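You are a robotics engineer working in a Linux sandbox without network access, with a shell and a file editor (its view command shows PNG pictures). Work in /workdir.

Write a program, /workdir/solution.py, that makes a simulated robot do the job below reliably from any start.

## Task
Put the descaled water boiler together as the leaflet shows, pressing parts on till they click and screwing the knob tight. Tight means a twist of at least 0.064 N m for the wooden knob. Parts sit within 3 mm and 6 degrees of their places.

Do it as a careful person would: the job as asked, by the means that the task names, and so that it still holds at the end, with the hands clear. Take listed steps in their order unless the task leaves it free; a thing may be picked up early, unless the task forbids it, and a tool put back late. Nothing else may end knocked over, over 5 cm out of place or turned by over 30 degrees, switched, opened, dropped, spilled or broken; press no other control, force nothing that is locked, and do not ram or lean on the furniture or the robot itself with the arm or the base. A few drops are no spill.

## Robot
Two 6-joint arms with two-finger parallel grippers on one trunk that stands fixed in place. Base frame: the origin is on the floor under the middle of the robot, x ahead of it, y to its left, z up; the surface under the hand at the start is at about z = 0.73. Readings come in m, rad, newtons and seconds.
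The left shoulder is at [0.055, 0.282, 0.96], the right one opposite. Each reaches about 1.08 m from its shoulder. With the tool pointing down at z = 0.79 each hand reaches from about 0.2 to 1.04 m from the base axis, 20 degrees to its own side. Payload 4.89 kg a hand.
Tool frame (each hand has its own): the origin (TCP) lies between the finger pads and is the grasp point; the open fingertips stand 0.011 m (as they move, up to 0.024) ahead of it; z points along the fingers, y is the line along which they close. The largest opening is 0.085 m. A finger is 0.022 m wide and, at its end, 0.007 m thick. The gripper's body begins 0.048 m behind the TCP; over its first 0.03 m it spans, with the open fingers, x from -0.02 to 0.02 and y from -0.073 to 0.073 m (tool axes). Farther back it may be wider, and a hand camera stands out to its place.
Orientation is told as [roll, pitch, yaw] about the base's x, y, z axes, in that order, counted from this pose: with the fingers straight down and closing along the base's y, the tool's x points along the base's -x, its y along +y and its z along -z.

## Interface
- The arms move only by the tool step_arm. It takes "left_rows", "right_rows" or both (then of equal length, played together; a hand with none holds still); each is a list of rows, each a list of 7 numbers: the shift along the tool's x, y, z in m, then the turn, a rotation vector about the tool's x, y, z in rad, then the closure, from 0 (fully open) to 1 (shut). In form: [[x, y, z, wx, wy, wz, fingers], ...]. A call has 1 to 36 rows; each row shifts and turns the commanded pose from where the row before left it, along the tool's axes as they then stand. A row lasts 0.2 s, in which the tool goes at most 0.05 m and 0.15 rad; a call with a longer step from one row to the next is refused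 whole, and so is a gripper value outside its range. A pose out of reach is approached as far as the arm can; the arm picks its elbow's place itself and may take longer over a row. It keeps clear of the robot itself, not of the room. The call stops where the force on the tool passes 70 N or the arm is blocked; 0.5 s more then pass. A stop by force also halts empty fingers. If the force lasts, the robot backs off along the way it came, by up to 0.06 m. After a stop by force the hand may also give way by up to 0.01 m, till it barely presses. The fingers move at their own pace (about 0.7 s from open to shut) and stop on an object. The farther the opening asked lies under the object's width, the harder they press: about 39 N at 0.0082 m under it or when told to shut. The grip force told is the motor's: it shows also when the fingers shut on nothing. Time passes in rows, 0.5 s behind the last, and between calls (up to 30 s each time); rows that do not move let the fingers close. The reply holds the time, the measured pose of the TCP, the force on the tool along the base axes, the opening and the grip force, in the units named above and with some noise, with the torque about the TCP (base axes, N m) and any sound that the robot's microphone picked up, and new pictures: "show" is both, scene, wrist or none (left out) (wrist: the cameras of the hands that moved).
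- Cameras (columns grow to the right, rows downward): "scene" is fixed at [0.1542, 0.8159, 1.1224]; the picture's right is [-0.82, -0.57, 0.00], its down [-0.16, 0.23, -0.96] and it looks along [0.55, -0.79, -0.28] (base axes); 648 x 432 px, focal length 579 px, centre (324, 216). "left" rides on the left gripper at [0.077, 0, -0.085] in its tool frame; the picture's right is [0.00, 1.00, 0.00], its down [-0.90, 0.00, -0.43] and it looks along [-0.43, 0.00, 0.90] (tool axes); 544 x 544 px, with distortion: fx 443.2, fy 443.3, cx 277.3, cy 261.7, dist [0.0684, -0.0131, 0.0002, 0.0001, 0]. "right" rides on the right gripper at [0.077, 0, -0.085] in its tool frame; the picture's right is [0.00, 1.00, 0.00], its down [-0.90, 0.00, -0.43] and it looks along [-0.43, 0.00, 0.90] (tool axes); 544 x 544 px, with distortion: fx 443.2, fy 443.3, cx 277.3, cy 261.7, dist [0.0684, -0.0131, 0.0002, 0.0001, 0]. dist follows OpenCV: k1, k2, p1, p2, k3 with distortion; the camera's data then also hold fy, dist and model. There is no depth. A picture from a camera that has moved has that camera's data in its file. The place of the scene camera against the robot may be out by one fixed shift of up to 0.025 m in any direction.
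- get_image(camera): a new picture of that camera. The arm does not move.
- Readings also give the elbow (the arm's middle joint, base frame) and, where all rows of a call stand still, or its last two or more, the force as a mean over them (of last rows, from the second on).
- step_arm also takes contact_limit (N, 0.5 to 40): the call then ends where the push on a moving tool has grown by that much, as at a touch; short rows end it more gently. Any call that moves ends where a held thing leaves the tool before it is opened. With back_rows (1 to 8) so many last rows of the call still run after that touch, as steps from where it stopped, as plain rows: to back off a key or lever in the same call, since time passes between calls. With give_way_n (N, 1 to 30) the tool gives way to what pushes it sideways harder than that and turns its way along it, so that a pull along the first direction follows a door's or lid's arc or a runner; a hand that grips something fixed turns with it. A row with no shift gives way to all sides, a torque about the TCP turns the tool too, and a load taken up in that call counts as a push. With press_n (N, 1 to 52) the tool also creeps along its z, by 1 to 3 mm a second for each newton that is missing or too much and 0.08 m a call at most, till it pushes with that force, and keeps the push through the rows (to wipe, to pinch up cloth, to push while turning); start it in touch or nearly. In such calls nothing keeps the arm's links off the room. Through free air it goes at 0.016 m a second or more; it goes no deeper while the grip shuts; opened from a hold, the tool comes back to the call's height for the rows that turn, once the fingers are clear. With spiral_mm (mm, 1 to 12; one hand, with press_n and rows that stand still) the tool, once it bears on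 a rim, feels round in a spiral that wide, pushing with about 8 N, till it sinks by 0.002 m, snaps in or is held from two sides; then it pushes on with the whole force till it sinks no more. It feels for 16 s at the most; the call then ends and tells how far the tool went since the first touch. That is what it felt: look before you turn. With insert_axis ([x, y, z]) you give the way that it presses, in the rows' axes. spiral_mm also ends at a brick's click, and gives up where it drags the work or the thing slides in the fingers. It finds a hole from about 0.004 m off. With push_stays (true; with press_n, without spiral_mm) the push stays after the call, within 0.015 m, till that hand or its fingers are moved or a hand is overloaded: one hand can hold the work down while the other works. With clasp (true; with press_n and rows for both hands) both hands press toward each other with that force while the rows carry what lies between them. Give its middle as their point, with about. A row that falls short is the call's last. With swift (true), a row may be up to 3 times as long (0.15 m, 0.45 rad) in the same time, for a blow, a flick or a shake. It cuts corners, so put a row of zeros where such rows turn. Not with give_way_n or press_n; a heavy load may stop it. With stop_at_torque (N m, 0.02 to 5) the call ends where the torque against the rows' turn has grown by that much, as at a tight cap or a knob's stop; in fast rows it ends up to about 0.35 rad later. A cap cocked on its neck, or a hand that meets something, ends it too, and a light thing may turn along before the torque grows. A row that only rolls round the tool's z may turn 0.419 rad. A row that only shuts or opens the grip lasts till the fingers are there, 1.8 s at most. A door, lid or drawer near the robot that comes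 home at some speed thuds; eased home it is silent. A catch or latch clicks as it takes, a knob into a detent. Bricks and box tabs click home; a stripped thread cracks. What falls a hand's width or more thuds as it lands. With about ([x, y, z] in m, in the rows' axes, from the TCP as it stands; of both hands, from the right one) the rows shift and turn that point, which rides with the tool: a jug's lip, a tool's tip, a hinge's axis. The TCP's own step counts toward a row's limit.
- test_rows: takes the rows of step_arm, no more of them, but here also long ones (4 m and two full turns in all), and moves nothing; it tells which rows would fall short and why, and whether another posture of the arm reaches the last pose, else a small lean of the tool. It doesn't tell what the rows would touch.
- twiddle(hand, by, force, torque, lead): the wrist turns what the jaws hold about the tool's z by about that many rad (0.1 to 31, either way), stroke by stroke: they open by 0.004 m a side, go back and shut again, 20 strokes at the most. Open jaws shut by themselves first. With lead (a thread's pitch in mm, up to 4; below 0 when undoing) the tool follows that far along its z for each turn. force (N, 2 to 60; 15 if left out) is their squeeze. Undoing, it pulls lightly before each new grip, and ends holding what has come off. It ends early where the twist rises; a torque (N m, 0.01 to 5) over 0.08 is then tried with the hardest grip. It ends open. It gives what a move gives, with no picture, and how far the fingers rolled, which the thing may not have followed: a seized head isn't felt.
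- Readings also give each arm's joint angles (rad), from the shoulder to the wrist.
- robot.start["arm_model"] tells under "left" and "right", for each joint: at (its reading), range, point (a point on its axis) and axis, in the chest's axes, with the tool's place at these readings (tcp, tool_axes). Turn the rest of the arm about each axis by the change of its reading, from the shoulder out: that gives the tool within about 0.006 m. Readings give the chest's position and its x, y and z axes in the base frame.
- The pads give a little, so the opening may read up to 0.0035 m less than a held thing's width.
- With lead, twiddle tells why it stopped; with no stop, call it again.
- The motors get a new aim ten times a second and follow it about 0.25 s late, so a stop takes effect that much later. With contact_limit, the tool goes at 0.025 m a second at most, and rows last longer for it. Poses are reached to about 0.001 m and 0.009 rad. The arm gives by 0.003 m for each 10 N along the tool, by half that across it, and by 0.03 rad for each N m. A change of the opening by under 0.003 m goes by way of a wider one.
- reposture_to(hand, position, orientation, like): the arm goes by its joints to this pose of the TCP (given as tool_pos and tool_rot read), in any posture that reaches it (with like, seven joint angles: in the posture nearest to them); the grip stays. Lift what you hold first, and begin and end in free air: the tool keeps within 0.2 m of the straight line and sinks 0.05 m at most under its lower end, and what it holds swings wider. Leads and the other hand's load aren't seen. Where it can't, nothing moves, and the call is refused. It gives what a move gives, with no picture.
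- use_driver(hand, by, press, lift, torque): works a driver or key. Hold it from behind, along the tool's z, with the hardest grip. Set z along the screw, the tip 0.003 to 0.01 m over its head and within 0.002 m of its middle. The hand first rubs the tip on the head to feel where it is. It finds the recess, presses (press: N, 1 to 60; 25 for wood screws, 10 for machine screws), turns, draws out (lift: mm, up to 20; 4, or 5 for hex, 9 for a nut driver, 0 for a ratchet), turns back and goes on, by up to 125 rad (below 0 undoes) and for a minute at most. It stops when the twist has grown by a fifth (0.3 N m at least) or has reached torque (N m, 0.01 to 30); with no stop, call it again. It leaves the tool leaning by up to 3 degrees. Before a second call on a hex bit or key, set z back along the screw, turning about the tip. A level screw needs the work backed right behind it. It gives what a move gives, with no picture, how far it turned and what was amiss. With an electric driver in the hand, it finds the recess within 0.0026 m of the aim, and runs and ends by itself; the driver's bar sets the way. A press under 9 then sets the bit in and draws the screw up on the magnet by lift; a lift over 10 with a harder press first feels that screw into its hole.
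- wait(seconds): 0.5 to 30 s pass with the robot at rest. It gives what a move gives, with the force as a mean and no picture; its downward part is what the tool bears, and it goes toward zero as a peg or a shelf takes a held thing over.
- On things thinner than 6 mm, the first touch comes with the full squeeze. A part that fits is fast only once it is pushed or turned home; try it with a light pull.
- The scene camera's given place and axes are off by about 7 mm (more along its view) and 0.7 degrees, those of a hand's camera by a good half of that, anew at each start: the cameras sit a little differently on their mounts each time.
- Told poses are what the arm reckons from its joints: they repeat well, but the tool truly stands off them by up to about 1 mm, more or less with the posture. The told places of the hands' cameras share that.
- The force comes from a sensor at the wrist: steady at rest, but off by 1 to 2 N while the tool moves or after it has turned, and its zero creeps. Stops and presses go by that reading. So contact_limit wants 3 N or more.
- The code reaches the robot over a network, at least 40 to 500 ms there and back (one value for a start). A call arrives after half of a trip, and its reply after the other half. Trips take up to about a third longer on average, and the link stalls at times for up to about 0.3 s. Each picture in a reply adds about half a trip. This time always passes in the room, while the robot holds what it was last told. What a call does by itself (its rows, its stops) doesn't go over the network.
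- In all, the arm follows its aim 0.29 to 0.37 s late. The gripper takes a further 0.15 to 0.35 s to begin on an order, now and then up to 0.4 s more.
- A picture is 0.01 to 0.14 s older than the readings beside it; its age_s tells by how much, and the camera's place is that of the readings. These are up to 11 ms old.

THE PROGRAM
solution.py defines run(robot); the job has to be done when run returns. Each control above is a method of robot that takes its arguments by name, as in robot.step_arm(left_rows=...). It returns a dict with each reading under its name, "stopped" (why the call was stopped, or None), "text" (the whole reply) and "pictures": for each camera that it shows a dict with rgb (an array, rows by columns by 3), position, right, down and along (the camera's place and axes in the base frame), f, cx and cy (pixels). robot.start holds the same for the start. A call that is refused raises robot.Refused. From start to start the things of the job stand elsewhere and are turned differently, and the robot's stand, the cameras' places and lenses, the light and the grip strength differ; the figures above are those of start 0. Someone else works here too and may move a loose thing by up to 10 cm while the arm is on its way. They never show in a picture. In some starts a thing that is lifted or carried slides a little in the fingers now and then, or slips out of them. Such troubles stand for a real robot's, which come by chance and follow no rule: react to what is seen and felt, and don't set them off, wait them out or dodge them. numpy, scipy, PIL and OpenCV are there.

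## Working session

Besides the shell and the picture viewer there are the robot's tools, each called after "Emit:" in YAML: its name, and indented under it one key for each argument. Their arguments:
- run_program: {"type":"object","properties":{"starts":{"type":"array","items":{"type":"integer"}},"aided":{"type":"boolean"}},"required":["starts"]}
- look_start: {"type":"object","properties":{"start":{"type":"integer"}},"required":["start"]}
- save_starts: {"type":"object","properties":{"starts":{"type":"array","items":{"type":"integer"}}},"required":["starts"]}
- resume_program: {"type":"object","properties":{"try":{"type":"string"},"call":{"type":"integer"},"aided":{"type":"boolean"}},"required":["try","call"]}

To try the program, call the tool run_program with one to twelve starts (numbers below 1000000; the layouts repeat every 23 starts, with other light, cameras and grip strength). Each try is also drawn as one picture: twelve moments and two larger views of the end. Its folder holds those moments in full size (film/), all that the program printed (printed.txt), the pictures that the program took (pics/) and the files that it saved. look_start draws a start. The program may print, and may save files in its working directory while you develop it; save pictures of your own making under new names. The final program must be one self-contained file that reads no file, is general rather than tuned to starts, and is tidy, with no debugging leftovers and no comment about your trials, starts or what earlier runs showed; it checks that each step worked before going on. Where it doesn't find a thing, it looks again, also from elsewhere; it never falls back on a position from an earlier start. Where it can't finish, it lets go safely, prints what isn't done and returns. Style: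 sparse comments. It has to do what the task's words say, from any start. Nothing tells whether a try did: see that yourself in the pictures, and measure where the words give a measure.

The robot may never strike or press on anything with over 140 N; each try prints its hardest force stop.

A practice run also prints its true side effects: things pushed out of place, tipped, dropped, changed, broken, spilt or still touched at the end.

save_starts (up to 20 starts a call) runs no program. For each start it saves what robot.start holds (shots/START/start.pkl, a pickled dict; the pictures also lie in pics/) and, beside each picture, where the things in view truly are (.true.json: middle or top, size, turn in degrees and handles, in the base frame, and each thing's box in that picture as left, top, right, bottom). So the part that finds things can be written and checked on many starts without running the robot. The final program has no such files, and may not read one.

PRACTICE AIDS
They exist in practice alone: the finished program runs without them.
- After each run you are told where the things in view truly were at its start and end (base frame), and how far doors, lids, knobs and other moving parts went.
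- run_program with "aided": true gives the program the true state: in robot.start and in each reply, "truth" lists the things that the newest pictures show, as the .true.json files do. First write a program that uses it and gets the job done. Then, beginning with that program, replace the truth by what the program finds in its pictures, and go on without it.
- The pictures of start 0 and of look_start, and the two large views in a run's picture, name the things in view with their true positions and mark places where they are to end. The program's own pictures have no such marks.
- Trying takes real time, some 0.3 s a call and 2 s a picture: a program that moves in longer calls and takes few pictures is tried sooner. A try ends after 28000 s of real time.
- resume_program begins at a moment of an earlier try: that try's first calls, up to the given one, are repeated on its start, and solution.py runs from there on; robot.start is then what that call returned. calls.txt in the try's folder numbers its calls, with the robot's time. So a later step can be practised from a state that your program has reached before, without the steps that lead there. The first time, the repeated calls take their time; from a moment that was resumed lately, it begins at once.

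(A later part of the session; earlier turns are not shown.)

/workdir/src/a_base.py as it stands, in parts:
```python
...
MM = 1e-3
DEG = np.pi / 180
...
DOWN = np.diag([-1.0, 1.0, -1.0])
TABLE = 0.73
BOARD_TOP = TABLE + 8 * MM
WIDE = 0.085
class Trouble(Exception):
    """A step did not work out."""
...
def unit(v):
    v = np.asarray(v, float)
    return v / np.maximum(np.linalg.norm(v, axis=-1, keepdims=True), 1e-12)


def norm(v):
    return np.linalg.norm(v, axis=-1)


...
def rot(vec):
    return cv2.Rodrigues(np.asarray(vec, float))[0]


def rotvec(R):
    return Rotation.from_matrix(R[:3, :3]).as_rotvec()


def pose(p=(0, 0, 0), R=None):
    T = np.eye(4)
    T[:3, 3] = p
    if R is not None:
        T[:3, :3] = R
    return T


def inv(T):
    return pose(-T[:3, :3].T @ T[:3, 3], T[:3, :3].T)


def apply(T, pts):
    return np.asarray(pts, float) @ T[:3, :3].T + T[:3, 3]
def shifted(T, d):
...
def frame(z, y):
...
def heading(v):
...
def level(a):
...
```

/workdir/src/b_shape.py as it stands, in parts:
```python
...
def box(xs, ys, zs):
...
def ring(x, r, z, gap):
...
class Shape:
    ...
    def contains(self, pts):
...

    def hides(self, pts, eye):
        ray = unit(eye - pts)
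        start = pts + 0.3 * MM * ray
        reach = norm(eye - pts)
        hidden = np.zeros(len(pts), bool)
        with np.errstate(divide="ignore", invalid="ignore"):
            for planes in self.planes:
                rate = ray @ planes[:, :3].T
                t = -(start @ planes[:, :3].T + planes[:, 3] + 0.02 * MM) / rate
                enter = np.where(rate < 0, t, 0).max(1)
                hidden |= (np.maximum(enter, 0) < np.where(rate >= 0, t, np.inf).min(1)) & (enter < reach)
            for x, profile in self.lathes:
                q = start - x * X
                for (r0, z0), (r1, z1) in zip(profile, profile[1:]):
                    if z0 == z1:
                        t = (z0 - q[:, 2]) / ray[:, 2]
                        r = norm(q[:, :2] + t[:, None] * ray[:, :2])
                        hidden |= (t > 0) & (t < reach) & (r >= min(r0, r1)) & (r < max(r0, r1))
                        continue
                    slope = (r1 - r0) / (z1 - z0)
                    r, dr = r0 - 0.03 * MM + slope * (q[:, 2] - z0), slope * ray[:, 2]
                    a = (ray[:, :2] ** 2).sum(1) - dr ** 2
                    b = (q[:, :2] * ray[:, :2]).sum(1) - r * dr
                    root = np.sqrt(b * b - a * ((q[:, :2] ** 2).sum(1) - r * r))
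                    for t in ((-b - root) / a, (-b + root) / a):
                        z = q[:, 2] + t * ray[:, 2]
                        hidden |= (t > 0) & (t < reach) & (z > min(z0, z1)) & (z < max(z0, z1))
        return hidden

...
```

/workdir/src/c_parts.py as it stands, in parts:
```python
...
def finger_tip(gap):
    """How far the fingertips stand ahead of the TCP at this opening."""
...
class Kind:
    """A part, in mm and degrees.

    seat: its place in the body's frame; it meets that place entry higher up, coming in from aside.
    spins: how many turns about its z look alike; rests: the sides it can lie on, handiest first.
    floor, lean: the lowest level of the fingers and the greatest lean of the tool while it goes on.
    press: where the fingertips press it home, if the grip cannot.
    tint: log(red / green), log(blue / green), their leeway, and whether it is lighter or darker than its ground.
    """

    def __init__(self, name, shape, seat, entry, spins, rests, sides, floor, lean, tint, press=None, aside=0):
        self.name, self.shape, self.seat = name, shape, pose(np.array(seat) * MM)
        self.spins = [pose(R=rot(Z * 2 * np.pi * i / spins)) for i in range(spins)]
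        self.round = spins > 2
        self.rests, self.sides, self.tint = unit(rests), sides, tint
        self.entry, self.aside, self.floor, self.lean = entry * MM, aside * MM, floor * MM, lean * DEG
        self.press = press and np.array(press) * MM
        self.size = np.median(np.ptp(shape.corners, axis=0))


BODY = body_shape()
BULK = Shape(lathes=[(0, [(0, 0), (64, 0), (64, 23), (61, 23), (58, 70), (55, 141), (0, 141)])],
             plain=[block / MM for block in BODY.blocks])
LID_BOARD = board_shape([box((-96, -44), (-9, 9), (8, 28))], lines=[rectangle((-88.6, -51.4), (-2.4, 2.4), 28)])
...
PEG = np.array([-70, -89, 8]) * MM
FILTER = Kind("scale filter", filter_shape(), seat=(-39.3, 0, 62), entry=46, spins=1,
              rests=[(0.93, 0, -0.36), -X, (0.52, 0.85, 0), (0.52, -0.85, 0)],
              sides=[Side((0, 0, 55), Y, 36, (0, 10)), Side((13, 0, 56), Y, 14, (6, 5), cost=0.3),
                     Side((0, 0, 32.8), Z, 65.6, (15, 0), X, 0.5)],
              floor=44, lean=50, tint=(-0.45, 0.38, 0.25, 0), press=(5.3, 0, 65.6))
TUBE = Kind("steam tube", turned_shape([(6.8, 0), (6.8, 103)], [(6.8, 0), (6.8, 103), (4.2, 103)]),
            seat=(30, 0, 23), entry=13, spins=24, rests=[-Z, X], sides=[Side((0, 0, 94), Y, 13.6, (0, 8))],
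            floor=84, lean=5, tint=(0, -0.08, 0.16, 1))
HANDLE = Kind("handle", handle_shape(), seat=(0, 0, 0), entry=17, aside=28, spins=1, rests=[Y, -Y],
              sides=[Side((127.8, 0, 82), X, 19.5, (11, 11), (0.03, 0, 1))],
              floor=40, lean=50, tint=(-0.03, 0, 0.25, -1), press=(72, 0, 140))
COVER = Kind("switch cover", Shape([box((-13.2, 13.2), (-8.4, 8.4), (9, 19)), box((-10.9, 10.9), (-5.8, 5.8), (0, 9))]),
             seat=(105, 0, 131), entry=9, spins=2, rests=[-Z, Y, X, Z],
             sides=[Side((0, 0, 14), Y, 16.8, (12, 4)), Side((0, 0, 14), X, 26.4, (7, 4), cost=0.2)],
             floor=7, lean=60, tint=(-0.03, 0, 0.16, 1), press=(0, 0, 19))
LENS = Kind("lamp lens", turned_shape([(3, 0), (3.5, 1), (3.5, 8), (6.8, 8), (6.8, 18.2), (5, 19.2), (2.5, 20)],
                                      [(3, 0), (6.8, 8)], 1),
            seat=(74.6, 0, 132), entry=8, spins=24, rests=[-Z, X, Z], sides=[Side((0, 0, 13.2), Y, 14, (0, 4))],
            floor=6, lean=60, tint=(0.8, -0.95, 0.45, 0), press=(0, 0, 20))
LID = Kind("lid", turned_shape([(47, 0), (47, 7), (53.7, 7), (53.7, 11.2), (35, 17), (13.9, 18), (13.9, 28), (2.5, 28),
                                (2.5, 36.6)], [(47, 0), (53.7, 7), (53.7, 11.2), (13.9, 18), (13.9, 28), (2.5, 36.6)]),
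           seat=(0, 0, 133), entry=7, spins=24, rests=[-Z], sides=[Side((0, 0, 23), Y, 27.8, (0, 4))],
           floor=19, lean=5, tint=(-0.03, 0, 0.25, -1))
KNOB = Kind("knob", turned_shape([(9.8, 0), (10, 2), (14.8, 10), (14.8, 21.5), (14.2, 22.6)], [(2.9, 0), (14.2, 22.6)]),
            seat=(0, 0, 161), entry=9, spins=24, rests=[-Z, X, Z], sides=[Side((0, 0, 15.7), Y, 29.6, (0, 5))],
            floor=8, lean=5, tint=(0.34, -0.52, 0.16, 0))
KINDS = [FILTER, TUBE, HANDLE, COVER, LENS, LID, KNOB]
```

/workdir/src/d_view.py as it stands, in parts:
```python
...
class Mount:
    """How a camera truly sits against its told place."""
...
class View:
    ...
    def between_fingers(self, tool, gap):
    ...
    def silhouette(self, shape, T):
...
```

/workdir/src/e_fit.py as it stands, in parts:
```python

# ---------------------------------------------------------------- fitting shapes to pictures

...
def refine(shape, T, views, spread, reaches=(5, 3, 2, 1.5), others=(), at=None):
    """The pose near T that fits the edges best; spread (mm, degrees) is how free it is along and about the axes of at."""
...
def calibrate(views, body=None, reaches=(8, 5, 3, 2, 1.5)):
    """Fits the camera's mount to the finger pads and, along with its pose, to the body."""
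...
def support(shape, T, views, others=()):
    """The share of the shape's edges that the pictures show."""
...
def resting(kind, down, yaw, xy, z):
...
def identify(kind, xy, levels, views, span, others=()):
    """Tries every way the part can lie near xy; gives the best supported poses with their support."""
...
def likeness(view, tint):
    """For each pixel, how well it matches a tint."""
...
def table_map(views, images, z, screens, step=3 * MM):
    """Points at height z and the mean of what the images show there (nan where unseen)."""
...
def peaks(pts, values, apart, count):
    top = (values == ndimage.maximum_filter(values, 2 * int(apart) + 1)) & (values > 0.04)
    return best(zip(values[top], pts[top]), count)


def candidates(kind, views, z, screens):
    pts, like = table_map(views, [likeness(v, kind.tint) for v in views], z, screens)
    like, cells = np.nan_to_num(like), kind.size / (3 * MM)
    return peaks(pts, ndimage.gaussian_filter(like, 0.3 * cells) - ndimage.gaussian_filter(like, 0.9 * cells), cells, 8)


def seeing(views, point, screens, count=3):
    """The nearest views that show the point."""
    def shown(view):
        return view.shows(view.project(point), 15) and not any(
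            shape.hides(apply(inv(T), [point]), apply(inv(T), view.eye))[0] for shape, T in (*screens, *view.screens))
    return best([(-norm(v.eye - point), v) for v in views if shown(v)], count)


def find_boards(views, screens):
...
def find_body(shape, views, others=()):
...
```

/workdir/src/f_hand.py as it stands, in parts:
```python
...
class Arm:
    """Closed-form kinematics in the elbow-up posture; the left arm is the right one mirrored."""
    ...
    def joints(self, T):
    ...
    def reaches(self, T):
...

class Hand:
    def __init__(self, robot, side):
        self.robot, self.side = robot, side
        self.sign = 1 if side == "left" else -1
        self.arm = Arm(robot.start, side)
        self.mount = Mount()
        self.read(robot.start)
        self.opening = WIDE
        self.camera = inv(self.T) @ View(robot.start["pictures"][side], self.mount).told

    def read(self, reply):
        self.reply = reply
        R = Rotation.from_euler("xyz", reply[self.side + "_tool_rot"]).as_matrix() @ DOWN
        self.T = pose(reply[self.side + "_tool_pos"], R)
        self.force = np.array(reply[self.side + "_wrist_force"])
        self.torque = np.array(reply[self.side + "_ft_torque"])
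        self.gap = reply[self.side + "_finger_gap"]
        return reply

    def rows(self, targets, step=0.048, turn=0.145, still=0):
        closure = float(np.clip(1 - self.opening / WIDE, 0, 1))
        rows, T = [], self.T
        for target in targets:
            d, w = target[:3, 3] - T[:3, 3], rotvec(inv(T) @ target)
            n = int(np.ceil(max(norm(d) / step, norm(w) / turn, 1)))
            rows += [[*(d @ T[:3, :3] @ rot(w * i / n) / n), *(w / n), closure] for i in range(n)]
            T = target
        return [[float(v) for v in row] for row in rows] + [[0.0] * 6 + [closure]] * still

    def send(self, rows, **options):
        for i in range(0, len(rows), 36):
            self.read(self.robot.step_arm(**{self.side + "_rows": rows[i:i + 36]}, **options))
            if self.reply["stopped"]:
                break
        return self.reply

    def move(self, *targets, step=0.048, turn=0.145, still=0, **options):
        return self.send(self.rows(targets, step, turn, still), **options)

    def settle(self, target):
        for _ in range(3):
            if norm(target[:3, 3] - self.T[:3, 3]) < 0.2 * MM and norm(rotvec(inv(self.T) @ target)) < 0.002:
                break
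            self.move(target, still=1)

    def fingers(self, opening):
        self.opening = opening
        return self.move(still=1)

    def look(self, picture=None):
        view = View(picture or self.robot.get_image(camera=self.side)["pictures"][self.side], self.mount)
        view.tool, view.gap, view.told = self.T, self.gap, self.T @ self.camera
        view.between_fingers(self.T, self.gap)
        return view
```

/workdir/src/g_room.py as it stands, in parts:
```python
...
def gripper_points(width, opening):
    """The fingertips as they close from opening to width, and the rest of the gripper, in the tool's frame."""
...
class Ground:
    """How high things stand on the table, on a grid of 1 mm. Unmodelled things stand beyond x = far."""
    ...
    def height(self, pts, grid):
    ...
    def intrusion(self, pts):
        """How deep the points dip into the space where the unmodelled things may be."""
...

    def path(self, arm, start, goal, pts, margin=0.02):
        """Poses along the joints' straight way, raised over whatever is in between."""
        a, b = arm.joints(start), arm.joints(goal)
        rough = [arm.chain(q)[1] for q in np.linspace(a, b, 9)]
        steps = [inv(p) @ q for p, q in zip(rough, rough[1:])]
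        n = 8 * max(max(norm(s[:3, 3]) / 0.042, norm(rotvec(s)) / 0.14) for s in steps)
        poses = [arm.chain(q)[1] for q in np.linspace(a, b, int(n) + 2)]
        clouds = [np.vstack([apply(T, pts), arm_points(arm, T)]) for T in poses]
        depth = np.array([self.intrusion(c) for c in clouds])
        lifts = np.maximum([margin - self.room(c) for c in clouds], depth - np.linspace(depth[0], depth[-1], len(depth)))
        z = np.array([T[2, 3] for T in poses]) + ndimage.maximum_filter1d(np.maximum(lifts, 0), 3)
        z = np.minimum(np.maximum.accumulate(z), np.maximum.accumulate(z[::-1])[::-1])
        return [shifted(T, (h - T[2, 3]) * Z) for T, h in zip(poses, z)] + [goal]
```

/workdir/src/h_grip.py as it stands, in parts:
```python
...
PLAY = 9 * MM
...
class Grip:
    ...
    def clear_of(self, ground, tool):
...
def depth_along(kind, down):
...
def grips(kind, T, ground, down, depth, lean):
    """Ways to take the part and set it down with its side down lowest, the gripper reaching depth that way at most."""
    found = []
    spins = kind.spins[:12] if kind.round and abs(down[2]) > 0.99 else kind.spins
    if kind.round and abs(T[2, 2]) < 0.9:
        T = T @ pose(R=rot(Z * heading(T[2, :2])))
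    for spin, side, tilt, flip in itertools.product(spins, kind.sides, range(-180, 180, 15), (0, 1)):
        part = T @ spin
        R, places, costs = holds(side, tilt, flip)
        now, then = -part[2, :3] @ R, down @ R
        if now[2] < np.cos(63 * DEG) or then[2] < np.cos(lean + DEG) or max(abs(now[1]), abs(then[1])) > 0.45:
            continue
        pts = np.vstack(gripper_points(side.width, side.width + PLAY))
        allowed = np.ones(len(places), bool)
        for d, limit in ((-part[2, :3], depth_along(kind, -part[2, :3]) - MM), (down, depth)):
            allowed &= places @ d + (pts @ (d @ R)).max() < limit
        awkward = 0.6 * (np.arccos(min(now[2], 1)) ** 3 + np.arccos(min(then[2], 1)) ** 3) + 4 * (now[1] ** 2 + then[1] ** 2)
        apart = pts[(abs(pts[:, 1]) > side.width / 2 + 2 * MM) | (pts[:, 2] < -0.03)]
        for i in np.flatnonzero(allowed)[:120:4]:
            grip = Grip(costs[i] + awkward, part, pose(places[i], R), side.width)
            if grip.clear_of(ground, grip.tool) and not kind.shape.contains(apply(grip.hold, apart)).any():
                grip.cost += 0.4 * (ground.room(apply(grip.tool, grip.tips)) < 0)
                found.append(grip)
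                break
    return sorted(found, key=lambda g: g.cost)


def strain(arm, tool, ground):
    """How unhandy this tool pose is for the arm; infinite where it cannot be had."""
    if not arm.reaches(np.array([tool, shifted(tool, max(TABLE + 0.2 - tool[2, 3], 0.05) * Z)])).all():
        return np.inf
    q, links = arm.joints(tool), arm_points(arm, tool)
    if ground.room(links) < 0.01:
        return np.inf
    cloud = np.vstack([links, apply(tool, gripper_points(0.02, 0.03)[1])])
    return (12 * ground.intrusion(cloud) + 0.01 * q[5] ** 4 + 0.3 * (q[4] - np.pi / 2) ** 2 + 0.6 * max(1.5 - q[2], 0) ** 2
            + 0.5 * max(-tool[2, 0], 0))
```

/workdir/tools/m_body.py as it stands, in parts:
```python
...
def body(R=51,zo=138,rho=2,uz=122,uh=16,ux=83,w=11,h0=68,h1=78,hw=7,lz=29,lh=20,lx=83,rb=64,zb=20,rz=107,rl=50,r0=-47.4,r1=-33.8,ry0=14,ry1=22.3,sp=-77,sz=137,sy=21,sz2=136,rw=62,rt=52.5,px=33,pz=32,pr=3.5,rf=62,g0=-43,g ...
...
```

View /workdir/v/a.png

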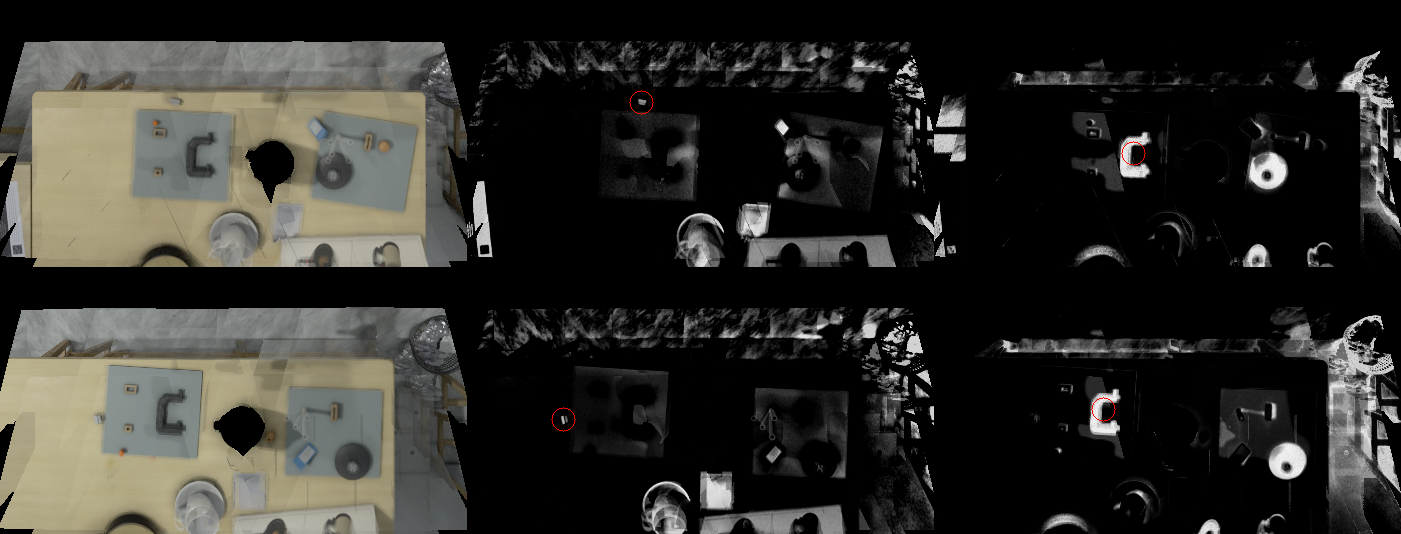

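```bash
cd /workdir && python - <<'E'
s=open('src/e_fit.py').read()
a=s.index('def candidates('); b=s.index('def seeing(')
s=s[:a]+'''def outside(polygon, pts):
    """How far the points lie outside the convex hull of the polygon's corners, seen from above."""
    sides = ConvexHull(polygon[:, :2]).equations
    return (pts[..., :2] @ sides[:, :2].T + sides[:, 2]).max(-1)


def find_table(views):
    pts, like = table_map(views, [likeness(v, (0.09, -0.33, 0.2, 0)) for v in views], TABLE, (), 6 * MM)
    patches, _ = ndimage.label(ndimage.binary_opening(like > 0.4, iterations=2))
    return pts[patches == np.bincount(patches[patches > 0]).argmax()]


def candidates(kind, views, z, screens, area, likely):
    """Spots of the part's colour and size within area, those near the likely region first."""
    pts, like = table_map(views, [likeness(v, kind.tint) for v in views], z, screens)
    like, cells = np.nan_to_num(like) * (outside(area, pts) < 0.005), kind.size / (3 * MM)
    blobs = ndimage.gaussian_filter(like, 0.35 * cells) - 1.3 * ndimage.gaussian_filter(like, 1.2 * cells)
    return peaks(pts, blobs * np.interp(outside(likely, pts), (0.03, 0.15), (1, 0.4)), cells, 8)


def colour_match(kind, T, views):
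    shares = []
    for view in views:
        inside = view.silhouette(kind.shape, T) * view.free > 0
        shares.append(likeness(view, kind.tint)[inside].sum() / (inside.sum() + 1))
    return min(np.mean(shares) / 0.25, 1)


'''+s[b:]
s=s.replace("(values > 0.04)","(values > 0.015)")
open('src/e_fit.py','w').write(s)

s=open('src/f_hand.py').read()
s=s[:s.index('class Hand:')]+'''class Hand:
    def __init__(self, robot, side):
        self.robot, self.side = robot, side
        self.arm = Arm(robot.start, side)
        self.home = pose((0.4, 0.54 if side == "left" else -0.54, 1.08), DOWN)
        self.mount = Mount()
        self.sounds = ""
        self.read(robot.start)
        self.aim, self.opening = self.T, WIDE
        self.camera = inv(self.T) @ View(robot.start["pictures"][side], self.mount).told

    def read(self, reply):
        R = Rotation.from_euler("xyz", reply[self.side + "_tool_rot"]).as_matrix() @ DOWN
        self.T = pose(reply[self.side + "_tool_pos"], R)
        self.force = np.array(reply[self.side + "_wrist_force"])
        self.torque = np.array(reply[self.side + "_ft_torque"])
        self.gap = reply[self.side + "_finger_gap"]
        self.stopped = reply["stopped"] or ""
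        self.sounds += str(reply.get("heard") or "")
        self.reply = reply  #DEV

    def rows(self, targets, step=0.048, turn=0.145):
        closure = np.clip(1 - self.opening / WIDE, 0, 1)
        rows, T = [], self.aim
        for target in targets:
            d, w = target[:3, 3] - T[:3, 3], rotvec(inv(T) @ target)
            n = int(np.ceil(max(norm(d) / step, norm(w) / turn, 1)))
            rows += [[*(d @ T[:3, :3] @ rot(w * i / n) / n), *(w / n), closure] for i in range(n)]
            T = target
        return np.array(rows).tolist()

    def arrive(self, target):
        """Keeps track of the commanded pose, round which the measured one scatters."""
        if self.stopped:
            way = unit(target[:3, 3] - self.aim[:3, 3])
            target = shifted(target, way * (way @ (self.T - target)[:3, 3]))
        off, twist = (self.T - target)[:3, 3], rotvec(inv(target) @ self.T)
        share = 0.4 if norm(off) < 2 * MM and norm(twist) < 0.015 else 1
        self.aim = shifted(target, share * off) @ pose(R=rot(share * twist))

    def move(self, *targets, step=0.048, turn=0.145, **options):
        """Gives why the move was stopped, if it was."""
        rows = self.rows(targets, step, turn)
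        for i in range(0, len(rows), 36):
            self.read(self.robot.step_arm(**{self.side + "_rows": rows[i:i + 36]}, **options))
            if self.stopped:
                break
        log_move(self, targets[-1], rows, options)  #DEV
        self.arrive(targets[-1])
        return self.stopped

    def fingers(self, opening):
        self.opening = min(opening, WIDE)
        self.move(self.aim)

    def look(self, picture=None):
        view = View(picture or self.robot.get_image(camera=self.side)["pictures"][self.side], self.mount)
        view.tool, view.gap, view.told = self.T, self.gap, self.T @ self.camera
        view.between_fingers(self.T, self.gap)
        return view
'''
open('src/f_hand.py','w').write(s)

s=open('src/g_room.py').read()
s=s.replace('''    def path(self, arm, start, goal, pts, margin=0.02):
        """Poses along the joints' straight way, raised over whatever is in between."""''','''    def open_spots(self, area):
        """The roomiest flat spot in each third of the area."""
        pts = box(*(np.arange(area[:, i].min(), area[:, i].max(), 5 * MM) for i in (0, 1)), [0])
        pts[:, 2] = self.height(pts, self.near)
        flat = cv2.distanceTransform(np.uint8(self.wide == self.near), cv2.DIST_L2, 5)
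        free = cv2.distanceTransform(np.uint8(self.near < 10), cv2.DIST_L2, 5)
        low = cv2.distanceTransform(np.uint8(self.near < 50), cv2.DIST_L2, 5)
        room = self.height(pts, np.minimum(np.minimum(2.5 * flat, free), 0.7 * low)) - TABLE
        room = np.minimum(np.minimum(room, -2 * outside(area, pts)), 0.08) - 0.1 * pts[:, 0]
        third = np.digitize(pts[:, 1], np.percentile(pts[:, 1], (33, 67)))
        return [pts[np.where(third == i, room, -1).argmax()] for i in range(3)]

    def path(self, arm, start, goal, pts, margin=0.02):
        """Poses along the joints' straight way, raised over whatever is in between."""''')
s=s.replace('''        z = np.array([T[2, 3] for T in poses]) + ndimage''','''        if norm((goal - start)[:2, 3]) > 0.1:
            lifts = np.maximum(lifts, [TABLE + 0.155 - c[:, 2].min() for c in clouds])
        z = np.array([T[2, 3] for T in poses]) + ndimage''')
open('src/g_room.py','w').write(s)

s=open('src/h_grip.py').read()
s=s.replace('''        for i in np.flatnonzero''','''        apart = np.vstack([apart - now * up for up in np.arange(0, 0.031, 0.003)])
        for i in np.flatnonzero''')
s=s.replace("TABLE + 0.2 - tool","TABLE + 0.24 - tool")
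s=s.replace("not kind.shape.contains(apply(grip.hold, apart)).any()","not kind.shape.meets(apply(grip.hold, apart))")
open('src/h_grip.py','w').write(s)
s=open('src/b_shape.py').read()
s=s.replace('''    def hides(self''','''    def meets(self, pts):
        return self.contains(pts[((pts > self.corners.min(0)) & (pts < self.corners.max(0))).all(1)]).any()

    def hides(self''')
open('src/b_shape.py','w').write(s)
E
cat >> src/h_grip.py <<'E'


class Plan:
    """Which hand takes a part how, and where to: its seat, or a handier place on the table."""

    def __init__(self, cost=np.inf, hand=None, grip=None, goal=None, direct=True):
        self.cost, self.hand, self.grip, self.goal, self.direct = cost, hand, grip, goal, direct


def takes(hands, options, ground):
    found = [(grip.cost + strain(hand.arm, grip.tool, ground), hand, grip) for grip in options[:60] for hand in hands]
    return sorted((take for take in found if take[0] < np.inf), key=lambda take: take[0])


def direct_plan(kind, T, hands, ground, body):
    plan = Plan()
    for cost, hand, grip in takes(hands, grips(kind, T, ground, -Z, -kind.floor, kind.lean), ground):
        for spin in kind.spins[::2 if kind.round else 1] if cost < plan.cost else ():
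            total = cost + strain(hand.arm, body @ kind.seat @ spin @ grip.hold, ground)
            if total < plan.cost:
                plan = Plan(total, hand, grip, kind.seat @ spin)
    return plan


def detour_plan(kind, T, hands, ground, body, spots):
    plan = Plan()
    for rank, down in enumerate(kind.rests[:2]):
        options = takes(hands, grips(kind, T, ground, down, depth_along(kind, down) + kind.drop, 60 * DEG), ground)[:30]
        upright = kind.round and abs(down[2]) > 0.99
        for spot in spots:
            onward = None
            for yaw in np.arange(12) * np.pi / 6:
                there = resting(kind, down, yaw, spot, spot[2])
                puts = [(cost + strain(hand.arm, there @ grip.hold, ground), hand, grip) for cost, hand, grip in options
                        if cost < plan.cost and grip.clear_of(ground, shifted(there @ grip.hold, (kind.drop + MM) * Z))]
                cost, hand, grip = min(puts, key=lambda put: put[0], default=(np.inf, None, None))
                if cost < plan.cost:
                    if onward is None or not upright:
                        onward = min(direct_plan(kind, there, hands, ground, body).cost, 8 + 2 * rank)
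                    if cost + onward + 1 < plan.cost:
                        plan = Plan(cost + onward + 1, hand, grip, there, False)
    return plan
E
cat > src/i_job.py <<'E'


# ---------------------------------------------------------------- what is where

class Bench:
    def __init__(self, robot):
        self.robot = robot
        self.hands = [Hand(robot, side) for side in ("left", "right")]
        self.body = self.table = self.area = None
        self.boards, self.views, self.fitted = [], [], []
        self.loose = {}
        self.far = 0.7

    def boiler(self, shape=BODY, T=None):
        T = self.body if T is None else T
        return [] if T is None else [(shape, T)] + [(kind.shape, T @ kind.seat) for kind in self.fitted]

    def parts(self, without=None):
        return [(kind.shape, T) for kind, T in self.loose.items() if kind is not without]

    def ground(self, without=None):
        return Ground(self.boards + self.boiler(BULK) + self.parts(without), self.far)

    def level_at(self, point):
        on_board = any(outside(apply(T, shape.corners), point) < 0 for shape, T in self.boards)
        return BOARD_TOP if on_board else TABLE

    def levels_near(self, point):
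        return {self.level_at(point + 0.012 * level(a)) for a in np.arange(8) * np.pi / 4}

    def handiest(self, point):
        return min(self.hands, key=lambda hand: norm(hand.arm.base - point))

    def go(self, hand, goal, load=np.zeros((0, 3)), alone=True):
        other = self.hands[hand is self.hands[0]]
        if alone and norm((other.T - other.home)[:3, 3]) > 0.03:
            self.go(other, other.home, alone=False)
        gaps = sorted((round(hand.gap, 3), round(hand.opening or hand.gap, 3)))
        pts = np.vstack([*gripper_points(*gaps), load])
        if hand.move(*self.ground().path(hand.arm, hand.aim, goal, pts)):
            raise Trouble(f"the {hand.side} hand was stopped on its way: {hand.stopped}")
        if norm((hand.T - goal)[:3, 3]) > 2 * MM:
            hand.move(goal, contact_limit=6)

    def survey(self, shift=0.0):
        """Pictures of the whole table, both hands sweeping side by side."""
        self.views = []
        for x, y in ((0.72, 0), (0.72, 0.21), (0.52, 0.21), (0.52, 0), (0.52, -0.21), (0.72, -0.21)):
            goals = [pose((x + shift, y + side, 1.08), DOWN) for side in (0.22, -0.22)]
            rows = {}
            for hand, goal in zip(self.hands, goals):
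                hand.opening = WIDE
                rows[hand.side + "_rows"] = hand.rows([goal])
            n = max(map(len, rows.values()))
            reply = self.robot.step_arm(**{name: r + [[0.0] * 7] * (n - len(r)) for name, r in rows.items()})
            for hand, goal in zip(self.hands, goals):
                hand.read(reply)
                hand.arrive(goal)
                self.views.append(hand.look())

    def first_look(self):
        starts = [hand.look(self.robot.start["pictures"][hand.side]) for hand in self.hands]
        self.survey()
        for i, view in enumerate(starts):
            calibrate([view] + self.views[i::2], reaches=(30, 20, 12, 8, 5, 3, 2))
        self.table = find_table(self.views)
        self.body = find_body(BODY, self.views)[1]
        self.boards = find_boards(self.views, self.boiler(BULK))
        self.area = np.vstack([apply(T, shape.corners) for shape, T in self.boards])
        self.far = np.mean([T[0, 3] for _, T in self.boards]) + 0.13
        note('boards', [show(T) for _, T in self.boards], 'body', show(self.body))  #DEV
        self.spot_all()
        for hand in self.hands[::-1]:
            self.see_body(hand, first=True)

    def look_round(self, shift):
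        for hand in sorted(self.hands, key=lambda hand: -norm((hand.T - hand.home)[:3, 3])):
            self.go(hand, hand.home, alone=False)
        self.survey(shift)

    def spot_all(self):
        self.loose = {}
        for kind in (FILTER, TUBE, LID, HANDLE, KNOB, LENS, COVER):
            if kind not in self.fitted:
                self.spot(kind, self.views)

    def spot(self, kind, views, shun=()):
        """Looks for the part in the pictures and notes where it lies."""
        self.loose.pop(kind, None)
        screens = self.boiler(BULK) + self.parts()
        spots = candidates(kind, views, TABLE + 0.02, screens, self.table, self.area)
        if kind is TUBE:
            spots = [apply(T, PEG + 0.05 * Z) for shape, T in self.boards if shape is LID_BOARD] + spots
        top = 0.36
        for point in spots:
            near = seeing(views, point, self.boiler(BULK))
            if top > 0.55 or not near or any(norm((point - p)[:2]) < 0.02 for p in shun):
                continue
            span = 0.3 * np.ptp(kind.shape.corners, axis=0).max() + 0.008
            fits = identify(kind, point, [self.level_at(point)], near, span, self.boiler())
            score, T = max(fits, key=lambda fit: fit[0])
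            score *= colour_match(kind, T, near) * (1 if len(near) > 1 else 0.85)
            note('spot', kind.name, point, round(score, 2), len(near))  #DEV
            if score > top:
                top, self.loose[kind] = score, T
        return kind in self.loose

    def close_views(self, hand, point, rise, count):
        """Pictures of a point from several sides."""
        ground, pts = self.ground(), np.vstack(gripper_points(WIDE, WIDE))
        ahead, options, views = unit((point - hand.arm.base) * (1, 1, 0)), [], []
        roll = hand.arm.joints(hand.T)[5]
        for lean, turn in itertools.product((0, 0.3, 0.6), np.arange(16) * np.pi / 8):
            R = rot(np.cross(ahead, Z) * lean) @ rot(Z * turn) @ DOWN
            T = pose(point - rise * R[:, 2], R)
            lift = max(0.03 - ground.room(apply(T, pts)), ground.intrusion(apply(T, pts)), 0)
            T = shifted(T, lift * Z)
            if hand.arm.reaches(np.array([T, shifted(T, 0.06 * Z)])).all():
                eye = (T @ hand.camera)[:3, 3]
                hidden = point[2] < TABLE + 0.1 and any(
                    shape.hides(apply(inv(place), point + ring(0, 0.015, 0, 1)[0]), apply(inv(place), eye)).mean() > 0.3
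                    for shape, place in self.boiler())
                options.append((3 * lean + 8 * lift + 3 * hidden + 0.15 * abs(hand.arm.joints(T)[5] - roll), T, eye))
        if not options:
            raise Trouble(f"the {hand.side} hand cannot get a view")
        hand.opening = WIDE
        for _ in range(count):
            _, T, _ = min(options, key=lambda o: o[0] + 25 * sum(max(0.115 - norm(o[2] - v.eye), 0) for v in views))
            self.go(hand, T)
            views.append(hand.look())
        return views

    def track_body(self, views, others=()):
        """Updates the body's pose if it is still about where it was."""
        others = [*self.boiler()[1:], *others]
        T = refine(BODY, self.body, views, (2, 2, 0.01, 0.01, 0.01, 1.5), (8, 5, 3, 2, 1.5), others)
        score = support(BODY, T, views, others)
        note('body', views[0].name, round(score, 2), ((T - self.body)[:2, 3] / MM).round(1), round(rotvec(inv(self.body) @ T)[2] / DEG, 1))  #DEV
        keep(views, BODY, T, others)  #DEV
        if score > 0.42:
            self.body = T
        return score > 0.42

    def see_body(self, hand, first=False):
        for rise in (0.11, 0.11, 0.22, 0.11):
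            views = self.close_views(hand, self.body[:3, 3] + 0.14 * Z, rise, 3 if first else 2)
            if not self.track_body(views):
                score, T = find_body(BODY, views)
                note('body search', round(score, 2), show(T))  #DEV
                if score > 0.35:
                    self.body = T
            elif rise < 0.2:
                if first:
                    self.body = calibrate(views, self.body)
                return
        raise Trouble("the body is not to be seen")

    def see_part(self, kind):
        """Measures from close by how the part lies, searching for it if it is not where it was."""
        shun = []
        for shift in (None, None, 0.0, None, -0.06, None):
            if shift is not None and not self.spot(kind, self.views, shun) or kind not in self.loose and shift is not None:
                self.look_round(shift)
                shun = []
                self.spot_all()
            if kind not in self.loose:
                continue
            point = apply(self.loose[kind], kind.shape.middle)
            views = self.close_views(self.handiest(point), point, 0.05 + 0.6 * np.ptp(kind.shape.corners, axis=0).max(), 2)
            fits = identify(kind, point, self.levels_near(point), views, 0.008, self.boiler())
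            score, T = max(fits, key=lambda fit: fit[0])
            note('close', kind.name, views[0].name, sorted({(round(a, 2), round(U[2, 2], 1)) for a, U in fits})[::-1][:5], round(colour_match(kind, T, views), 2), show(T), against_truth(kind, T))  #DEV
            keep(views, kind.shape, T)  #DEV
            if score * colour_match(kind, T, views) > 0.42:
                self.loose[kind] = T
                return score
            shun.append(point)
            self.spot(kind, views)
        raise Trouble(f"the {kind.name} is not to be found")


# ---------------------------------------------------------------- the job

class Job(Bench):
    def plan(self, kind):
        ground, T = self.ground(kind), self.loose[kind]
        plan = direct_plan(kind, T, self.hands, ground, self.body)
        note('direct', kind.name, round(plan.cost, 2))  #DEV
        if plan.cost > 3:
            detour = detour_plan(kind, T, self.hands, ground, self.body, ground.open_spots(self.area))
            note('detour', round(detour.cost, 2), detour.hand and show(detour.goal))  #DEV
            plan = min(plan, detour, key=lambda p: p.cost)
        note('plan', plan.hand and (plan.hand.side, (plan.grip.hold[:3, 3] / MM).round(1), plan.grip.hold[:3, 2].round(2), plan.grip.tool[:3, 2].round(2), plan.grip.tool[:3, 0].round(2)))  #DEV
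        return plan

    def pick(self, kind, hand, grip, score):
        """Takes the part up; gives its pose in the tool's frame."""
        hand.opening = grip.width + PLAY
        self.go(hand, shifted(grip.tool, 0.03 * Z))
        view = hand.look()
        T = refine(kind.shape, grip.part, [view], (3, 3, 0.01, 0.01, 0.01, 0.01 if kind.round else 1.5), (8, 5, 3, 2))
        note('hover', view.name, round(support(kind.shape, T, [view], self.boiler()), 2), ((T - grip.part)[:2, 3] / MM).round(1))  #DEV
        keep([view], kind.shape, T)  #DEV
        if support(kind.shape, T, [view], self.boiler()) < 0.5 * score:
            raise Trouble(f"the {kind.name} has moved")
        tool = T @ grip.hold
        hand.move(shifted(tool, 0.025 * Z), tool, contact_limit=5)
        if hand.T[2, 3] - tool[2, 3] > 2.5 * MM:
            raise Trouble(f"the fingers met something at the {kind.name}")
        hand.fingers(0)
        if abs(hand.gap - grip.width + MM) > 3 * MM:
            raise Trouble(f"the fingers missed the {kind.name}")
        off = inv(hand.T) @ tool
        held = pose(off[:3, 3] * (1, 0, 1), rot(rotvec(off) * Y)) @ inv(grip.hold)
        del self.loose[kind]
        if hand.move(shifted(hand.aim, 0.035 * Z), step=0.012):
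            raise Trouble(f"the {kind.name} did not come along")
        return held

    def in_hand(self, kind, hand, held, view):
        """The part's pose in the tool's frame, as the picture shows it."""
        at = hand.T @ pose((0, 0, finger_tip(hand.gap) - 8 * MM))
        T = refine(kind.shape, hand.T @ held, [view], (1, 0.3, 0.4, 0.2, 0.7, 0.3), (8, 5, 3, 2), at=at)
        D = inv(at) @ T @ inv(hand.T @ held) @ at  #DEV
        note('in hand', view.name, round(support(kind.shape, T, [view]), 2), (D[:3, 3] / MM).round(1), (rotvec(D) / DEG).round(1), against_truth(kind, T))  #DEV
        keep([view], kind.shape, T)  #DEV
        return inv(hand.T) @ T

    def release(self, hand, away):
        hand.fingers(hand.gap + PLAY)
        hand.move(shifted(hand.aim, 0.035 * away), step=0.012)

    def put_down(self, kind, hand, held, goal):
        self.go(hand, shifted(goal @ inv(held), 0.015 * Z), apply(held, kind.shape.corners))
        held = self.in_hand(kind, hand, held, hand.look())
        tool = goal @ inv(held)
        hand.move(shifted(tool, 0.008 * Z))
        hand.move(shifted(tool, -0.003 * Z), step=1.2 * MM, contact_limit=3)
        self.loose[kind] = goal
        self.release(hand, Z)

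    def present(self, kind, hand, held, seat):
        """Brings the part to just above its place, checking the body and the grip on the way."""
        high = max(0.155 - apply(seat, kind.shape.corners)[:, 2].min(), kind.entry + 0.03)
        for aside, up in ((kind.aside, high), (0, kind.entry + 4 * MM)):
            tool = self.body @ shifted(seat, (aside, 0, up)) @ inv(held)
            if up == high:
                self.go(hand, tool, apply(held, kind.shape.corners))
            elif hand.move(shifted(tool, kind.aside * self.body[:3, 0]), tool, contact_limit=4):
                raise Trouble(f"the {kind.name} met something on its way")
            view = hand.look()
            held = self.in_hand(kind, hand, held, view)
            if not self.track_body([view], [(kind.shape, hand.T @ held)]):
                note('BODY LOST')  #DEV
        return held

    def insert(self, kind, hand, held, seat):
        """Feels for the opening and lets the part in as far as the fingers allow."""
        tool = self.body @ seat @ inv(held)
        lowest = apply(inv(held), np.vstack(gripper_points(round(hand.gap, 3), round(hand.gap + PLAY, 3))))[:, 2].min()
        low = max(0.141 - seat[2, 3] - lowest, MM) if kind in (FILTER, COVER, LENS) else MM
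        for r, a in [(0, 0)] + [(r, a) for r, n in ((0.9, 6), (1.8, 10)) for a in np.arange(n) * 2 * np.pi / n]:
            aside = r * MM * level(a)
            hand.move(shifted(tool, aside + (kind.entry + 2.5 * MM) * Z))
            hand.move(shifted(tool, aside + low * Z), step=0.8 * MM, contact_limit=3)
            over = hand.T[2, 3] - tool[2, 3]
            note('probe', r, round(a, 1), 'over', round(over / MM, 1), 'low', round(low / MM, 1), ((hand.T - tool)[:2, 3] / MM).round(1), hand.sounds)  #DEV
            if hand.gap < 0.005:
                raise Trouble(f"the {kind.name} slipped out")
            if not hand.stopped or over < kind.entry - 3 * MM or kind is KNOB:
                return
        raise Trouble(f"the {kind.name} does not go in")

    def push(self, hand, level):
        """Presses down, harder each time, till the part snaps; the tool is then at about that level."""
        for force in (10, 22, 38):
            if "snap" not in hand.sounds:
                hand.move(shifted(hand.aim, (level - hand.aim[2, 3] - force * 0.6 * MM) * Z), step=1.2 * MM, contact_limit=force)
                note('push', force, round((hand.T[2, 3] - level) / MM, 1), hand.sounds)  #DEV
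        return "snap" in hand.sounds

    def press(self, kind, hand):
        point = apply(self.body @ kind.seat, kind.press) + finger_tip(0) * Z
        ground = self.ground()
        tool = min((pose(point, self.body[:3, :3] @ rot(Z * a) @ DOWN) for a in (0, np.pi)),
                   key=lambda T: strain(hand.arm, T, ground))
        self.loose[kind] = shifted(self.body @ kind.seat, kind.entry * Z)
        self.go(hand, shifted(tool, (kind.entry + 0.025) * Z))
        del self.loose[kind]
        view = hand.look()
        self.track_body([view], [(kind.shape, self.body @ kind.seat)])
        T = refine(kind.shape, self.body @ kind.seat, [view], (0.2, 0.2, 5, 0.5, 0.5, 0.5), (12, 8, 5, 3, 2), self.boiler())  #DEV
        note('sits', view.name, round(support(kind.shape, T, [view], self.boiler()), 2), ((inv(self.body @ kind.seat) @ T)[:3, 3] / MM).round(1))  #DEV
        keep([view], kind.shape, T, self.boiler())  #DEV
        tool[:3, 3] = apply(self.body @ kind.seat, kind.press) + finger_tip(0) * Z
        hand.fingers(0)
        hand.move(shifted(tool, 5 * MM * Z), contact_limit=4)
        done = self.push(hand, tool[2, 3])
        hand.move(shifted(hand.aim, 0.04 * Z))
        return done

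    def screw(self, hand):
        for _ in range(5):
            hand.read(self.robot.twiddle(hand=hand.side, by=20, lead=0.8, force=30, torque=0.12))
            note('twiddle', (hand.T[:3, 3] - self.body[:3, 3]) / MM, hand.stopped, hand.reply.get('fingers rolled'), hand.sounds)  #DEV
            if hand.stopped:
                break
        hand.aim, hand.opening = hand.T, hand.gap
        return bool(hand.stopped)

    def put_on(self, kind, hand, held, seat):
        held = self.present(kind, hand, held, seat)
        hand.sounds = ""
        self.insert(kind, hand, held, seat)
        if kind is KNOB:
            done = self.screw(hand)
        else:
            done = "snap" in hand.sounds or kind.press is None and self.push(hand, (self.body @ seat @ inv(held))[2, 3])
        self.release(hand, -hand.T[:3, 2])
        if not (done or kind.press is not None and self.press(kind, hand)):
            raise Trouble(f"the {kind.name} did not go home")
        self.fitted.append(kind)

    def fit(self, kind):
        score = self.see_part(kind)
        plan = self.plan(kind)
        if plan.hand is None:
            raise Trouble(f"there is no way to take the {kind.name}")
        held = self.pick(kind, plan.hand, plan.grip, score)
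        if plan.direct:
            self.put_on(kind, plan.hand, held, plan.goal)
        else:
            self.put_down(kind, plan.hand, held, plan.goal)

    def back_off(self):
        for hand in self.hands:
            if hand.T[2, 3] < 1.0:
                self.release(hand, Z)


def run(robot):
    job = Job(robot)
    job.first_look()
    for kind in KINDS:
        for _ in range(4):
            if kind not in job.fitted:
                try:
                    job.fit(kind)
                except Trouble as trouble:
                    print(trouble)
                    note('TROUBLE', trouble)  #DEV
                    job.back_off()
    for hand in job.hands:
        job.go(hand, hand.home, alone=False)
    verdict(job)  #DEV
E
python - <<'E'
s=open('/workdir/src/c_parts.py').read()
s=s.replace("press=None, aside=0):","press=None, aside=0, drop=-1):").replace("        self.press = press and","        self.drop = drop * MM\n        self.press = press and").replace("press=(5.3, 0, 65.6))","press=(5.3, 0, 65.6), drop=6)")
s=s.replace("if the grip cannot.\n","if the grip cannot; drop: how far the fingers may reach under it when\n    it is laid down.\n")
open('/workdir/src/c_parts.py','w').write(s)
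E
cat > dev/rec.py <<'E'

import pickle, time
np.set_printoptions(precision=4, suppress=True, linewidth=200, legacy='1.25')
NM = dict(zip(KINDS, ['scale filter', 'steam tube', 'water boiler handle', 'switch cover', 'lamp lens', 'water boiler lid', 'wooden knob']))
_look = Hand.look
_n = [0]; _truth = {}; _t = [0.0]; _log = []; _kept = []
def look(self, picture=None):
    truth = None
    if picture is None:
        r = self.robot.get_image(camera=self.side); picture = r["pictures"][self.side]; truth = r.get('truth')
    _truth.update({t['name']: t for t in truth or []})
    v = _look(self, picture)
    d = dict(picture); d['rgb'] = cv2.imencode('.png', d['rgb'])[1]
    pickle.dump(dict(pic=d, side=self.side, tool=self.T, gap=self.gap, camera=self.camera, offset=self.mount.offset, truth=truth), open(f'v{_n[0]:03d}.pkl', 'wb'))
    v.name = _n[0]; _n[0] += 1
    return v
Hand.look = look
def note(*a):
    if not _log: _log.append(open('log.txt', 'w'))
    print(f'{_t[0]:.0f}', *a, file=_log[0], flush=True)
def show(T): return f"{T[:3,3]} {Rotation.from_matrix(T[:3,:3]).as_euler('ZYZ',degrees=True).round(1) if T[2,2] < 0.9999 else round(heading(T[:3,0]) / DEG, 1)}"
def log_move(h, target, rows, options):
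    _t[0] = h.reply['time_s']
    note('   mv', h.side[0], len(rows), options.get('contact_limit', ''), h.T[:3, 3], 'err', ((h.T - target)[:3, 3] / MM).round(1), round(1000 * norm(rotvec(inv(target) @ h.T))), 'F', h.force.round(0), 'gap', round(h.gap / MM, 1), h.stopped[11:75], h.reply.get('heard') or '')
def against_truth(kind, T):
    t = _truth.get(NM[kind])
    return '' if t is None else f"TRUTH {((apply(T, kind.shape.middle) - t['centre']) / MM).round(1)} tilt {np.arccos(np.clip(T[2, 2], -1, 1)) / DEG:.1f}/{t['tilt']}"
def keep(views, shape, T, others=()):
    name = next((k.name for k in KINDS if k.shape is shape), 'body')
    _kept.extend((v.name, name, T, v.mount.offset) for v in views)
    pickle.dump(_kept, open('kept.pk', 'wb'))
def verdict(job):
    print('fitted', len(job.fitted), 'pics', _n[0], 'cpu', round(time.process_time()))
E
./build.sh dev/rec.py; python -c "import solution"
```

```text
(no output)
```

Emit:
run_program:
  starts: [1,0,3]
  aided: true

```text
start 1: the program ran to its end; ended at 1433 s after 592 calls; force stops 0; side effects: kt knob on the floor; picture: runs/011_start1/film.png
truly, at the start (base frame, m): water boiler body middle [0.654, 0.031, 0.8], turned -94.0 degrees; scale filter middle [0.6, 0.22, 0.742], turned 104.0 degrees; steam tube middle [0.533, 0.206, 0.789], turned -89.0 degrees; water boiler handle middle [0.587, -0.19, 0.75], turned -89.0 degrees; switch cover middle [0.477, -0.376, 0.747], turned 77.0 degrees; lamp lens middle [0.692, -0.214, 0.748], turned -58.0 degrees; water boiler lid middle [0.701, 0.371, 0.756], turned -99.0 degrees; wooden knob middle [0.569, 0.352, 0.749], turned 146.0 degrees; boiler lid board middle [0.602, 0.297, 0.744], turned -89.0 degrees; boiler handle board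 middle [0.604, -0.242, 0.738], turned -89.0 degrees; cup middle [0.864, -0.117, 0.767], turned -86.0 degrees; saucer middle [0.863, -0.1, 0.741], turned -90.0 degrees
truly, at the end (base frame, m): water boiler body middle [0.659, 0.029, 0.8], turned -101.0 degrees; water boiler handle middle [0.593, -0.078, 0.763], turned -74.0 degrees; switch cover middle [0.843, -0.011, 0.74], turned 64.0 degrees; lamp lens middle [0.593, 0.004, 0.737], turned 79.0 degrees; water boiler lid middle [0.659, 0.03, 0.883], turned -133.0 degrees; wooden knob middle [1.055, -0.054, 0.014], turned -48.0 degrees
truly, parts that move: kettle lid turns from 0 (shut) to 82 (open) degrees: -0 at the start, -0 to -0 on the way, -0 at the end; kettle switch turns from 0 (shut) to 14 (open) degrees: 0 at the start, 0 to 0 on the way, 0 at the end
the scale filter did not go home
the scale filter is not to be found
the scale filter is not to be found
the scale filter is not to be found
the steam tube did not go home
the steam tube has moved
the steam tube is not to be found
the steam tube is not to be found
the handle met something on its way
the handle does not go in
the handle is not to be found
the switch cover did not go home
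the switch cover is not to be found
the switch cover is not to be found
the switch cover is not to be found
the lamp lens did not go home
there is no way to take the lamp lens
there is no way to take the lamp lens
there is no way to take the lamp lens
the lid does not go in
the lid is not to be found
the lid is not to be found
the lid is not to be found
fitted 1 pics 215 cpu 429

start 0: the program ran to its end; ended at 1435 s after 597 calls; force stops 0; side effects: none; picture: runs/011_start0/film.png
truly, at the start (base frame, m): water boiler body middle [0.633, 0.011, 0.8], turned -88.0 degrees; scale filter middle [0.487, 0.128, 0.742], turned 81.0 degrees; steam tube middle [0.522, 0.21, 0.789], turned -91.0 degrees; water boiler handle middle [0.577, -0.187, 0.75], turned -91.0 degrees; switch cover middle [0.617, -0.373, 0.747], turned 101.0 degrees; lamp lens middle [0.693, -0.347, 0.748], turned -142.0 degrees; water boiler lid middle [0.689, 0.342, 0.756], turned -67.0 degrees; wooden knob middle [0.57, 0.35, 0.749], turned -152.0 degrees; boiler handle board middle [0.591, -0.239, 0.738], turned -91.0 degrees; boiler lid board middle [0.594, 0.298, 0.744], turned -91.0 degrees; water boiler leaflet middle [0.996, 0.241, 0.863], turned -91.0 degrees; kettle lid middle [0.99, -0.306, 0.924], turned to -0.0 degrees (shut 0.0, open 82.0); cup middle [0.864, -0.117, 0.767], turned -86.0 degrees; silver sachet middle [0.837, 0.048, 0.733]; saucer middle [0.863, -0.1, 0.741], turned -90.0 degrees
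truly, at the end (base frame, m): water boiler body middle [0.567, -0.033, 0.8], turned -89.0 degrees; scale filter middle [0.684, 0.048, 0.741], turned -71.0 degrees; steam tube middle [0.686, -0.059, 0.741], turned 13.0 degrees; water boiler handle middle [0.685, -0.122, 0.75], turned -92.0 degrees; switch cover middle [0.558, -0.196, 0.747], turned -63.0 degrees; water boiler lid middle [0.693, 0.113, 0.747], turned 7.0 degrees; wooden knob middle [0.527, 0.159, 0.741], turned 107.0 degrees; boiler lid board middle [0.594, 0.325, 0.744], turned -95.0 degrees
truly, parts that move: kettle lid turns from 0 (shut) to 82 (open) degrees: -0 at the start, -0 to -0 on the way, -0 at the end; kettle switch turns from 0 (shut) to 14 (open) degrees: 0 at the start, 0 to 0 on the way, 0 at the end
the fingers met something at the scale filter
the fingers missed the scale filter
the scale filter did not go home
the steam tube met something on its way
the steam tube is not to be found
the steam tube is not to be found
the steam tube is not to be found
the right hand was stopped on its way: stopped in row 3 (right hand): the held thing left the tool; the commanded pose is now the measured one
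the handle met something on its way
the handle met something on its way
the right hand was stopped on its way: stopped in row 13 (right hand): the held thing left the tool; the commanded pose is now the measured one
the switch cover is not to be found
the switch cover is not to be found
the switch cover is not to be found
the lamp lens did not go home
the lamp lens is not to be found
the lamp lens is not to be found
there is no way to take the lamp lens
the lid does not go in
the lid is not to be found
the lid is not to be found
the lid is not to be found
fitted 1 pics 244 cpu 463

start 3: the program ran to its end; ended at 1326 s after 524 calls; force stops 0; side effects: none; picture: runs/011_start3/film.png
truly, at the start (base frame, m): water boiler body middle [0.738, 0.115, 0.8], turned -111.0 degrees; scale filter middle [0.638, 0.252, 0.739], turned 52.0 degrees; steam tube middle [0.66, 0.314, 0.789], turned -99.0 degrees; water boiler handle middle [0.71, -0.103, 0.75], turned -93.0 degrees; switch cover middle [0.557, -0.177, 0.738], turned 79.0 degrees; lamp lens middle [0.618, -0.235, 0.748], turned 144.0 degrees; water boiler lid middle [0.765, 0.3, 0.756], turned 50.0 degrees; wooden knob middle [0.686, 0.45, 0.749], turned 29.0 degrees; boiler lid board middle [0.743, 0.391, 0.744], turned -99.0 degrees; boiler handle board middle [0.723, -0.156, 0.738], turned -93.0 degrees
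truly, at the end (base frame, m): water boiler body middle [0.742, 0.114, 0.8], turned -130.0 degrees; water boiler handle middle [0.7, -0.045, 0.776], turned -98.0 degrees; switch cover middle [0.622, 0.058, 0.738], turned 94.0 degrees; lamp lens middle [0.698, 0.063, 0.858], turned 149.0 degrees; water boiler lid middle [0.743, 0.115, 0.882], turned 9.0 degrees; wooden knob middle [0.743, 0.115, 0.903], turned -44.0 degrees
truly, parts that move: kettle lid turns from 0 (shut) to 82 (open) degrees: -0 at the start, -0 to -0 on the way, -0 at the end
the scale filter did not go home
the scale filter is not to be found
the scale filter is not to be found
the steam tube did not go home
the steam tube is not to be found
the steam tube is not to be found
the steam tube is not to be found
the handle does not go in
the handle is not to be found
the handle is not to be found
the switch cover did not go home
there is no way to take the switch cover
there is no way to take the switch cover
there is no way to take the switch cover
the lamp lens did not go home
the lamp lens is not to be found
the lamp lens is not to be found
the lamp lens is not to be found
fitted 2 pics 204 cpu 301
```

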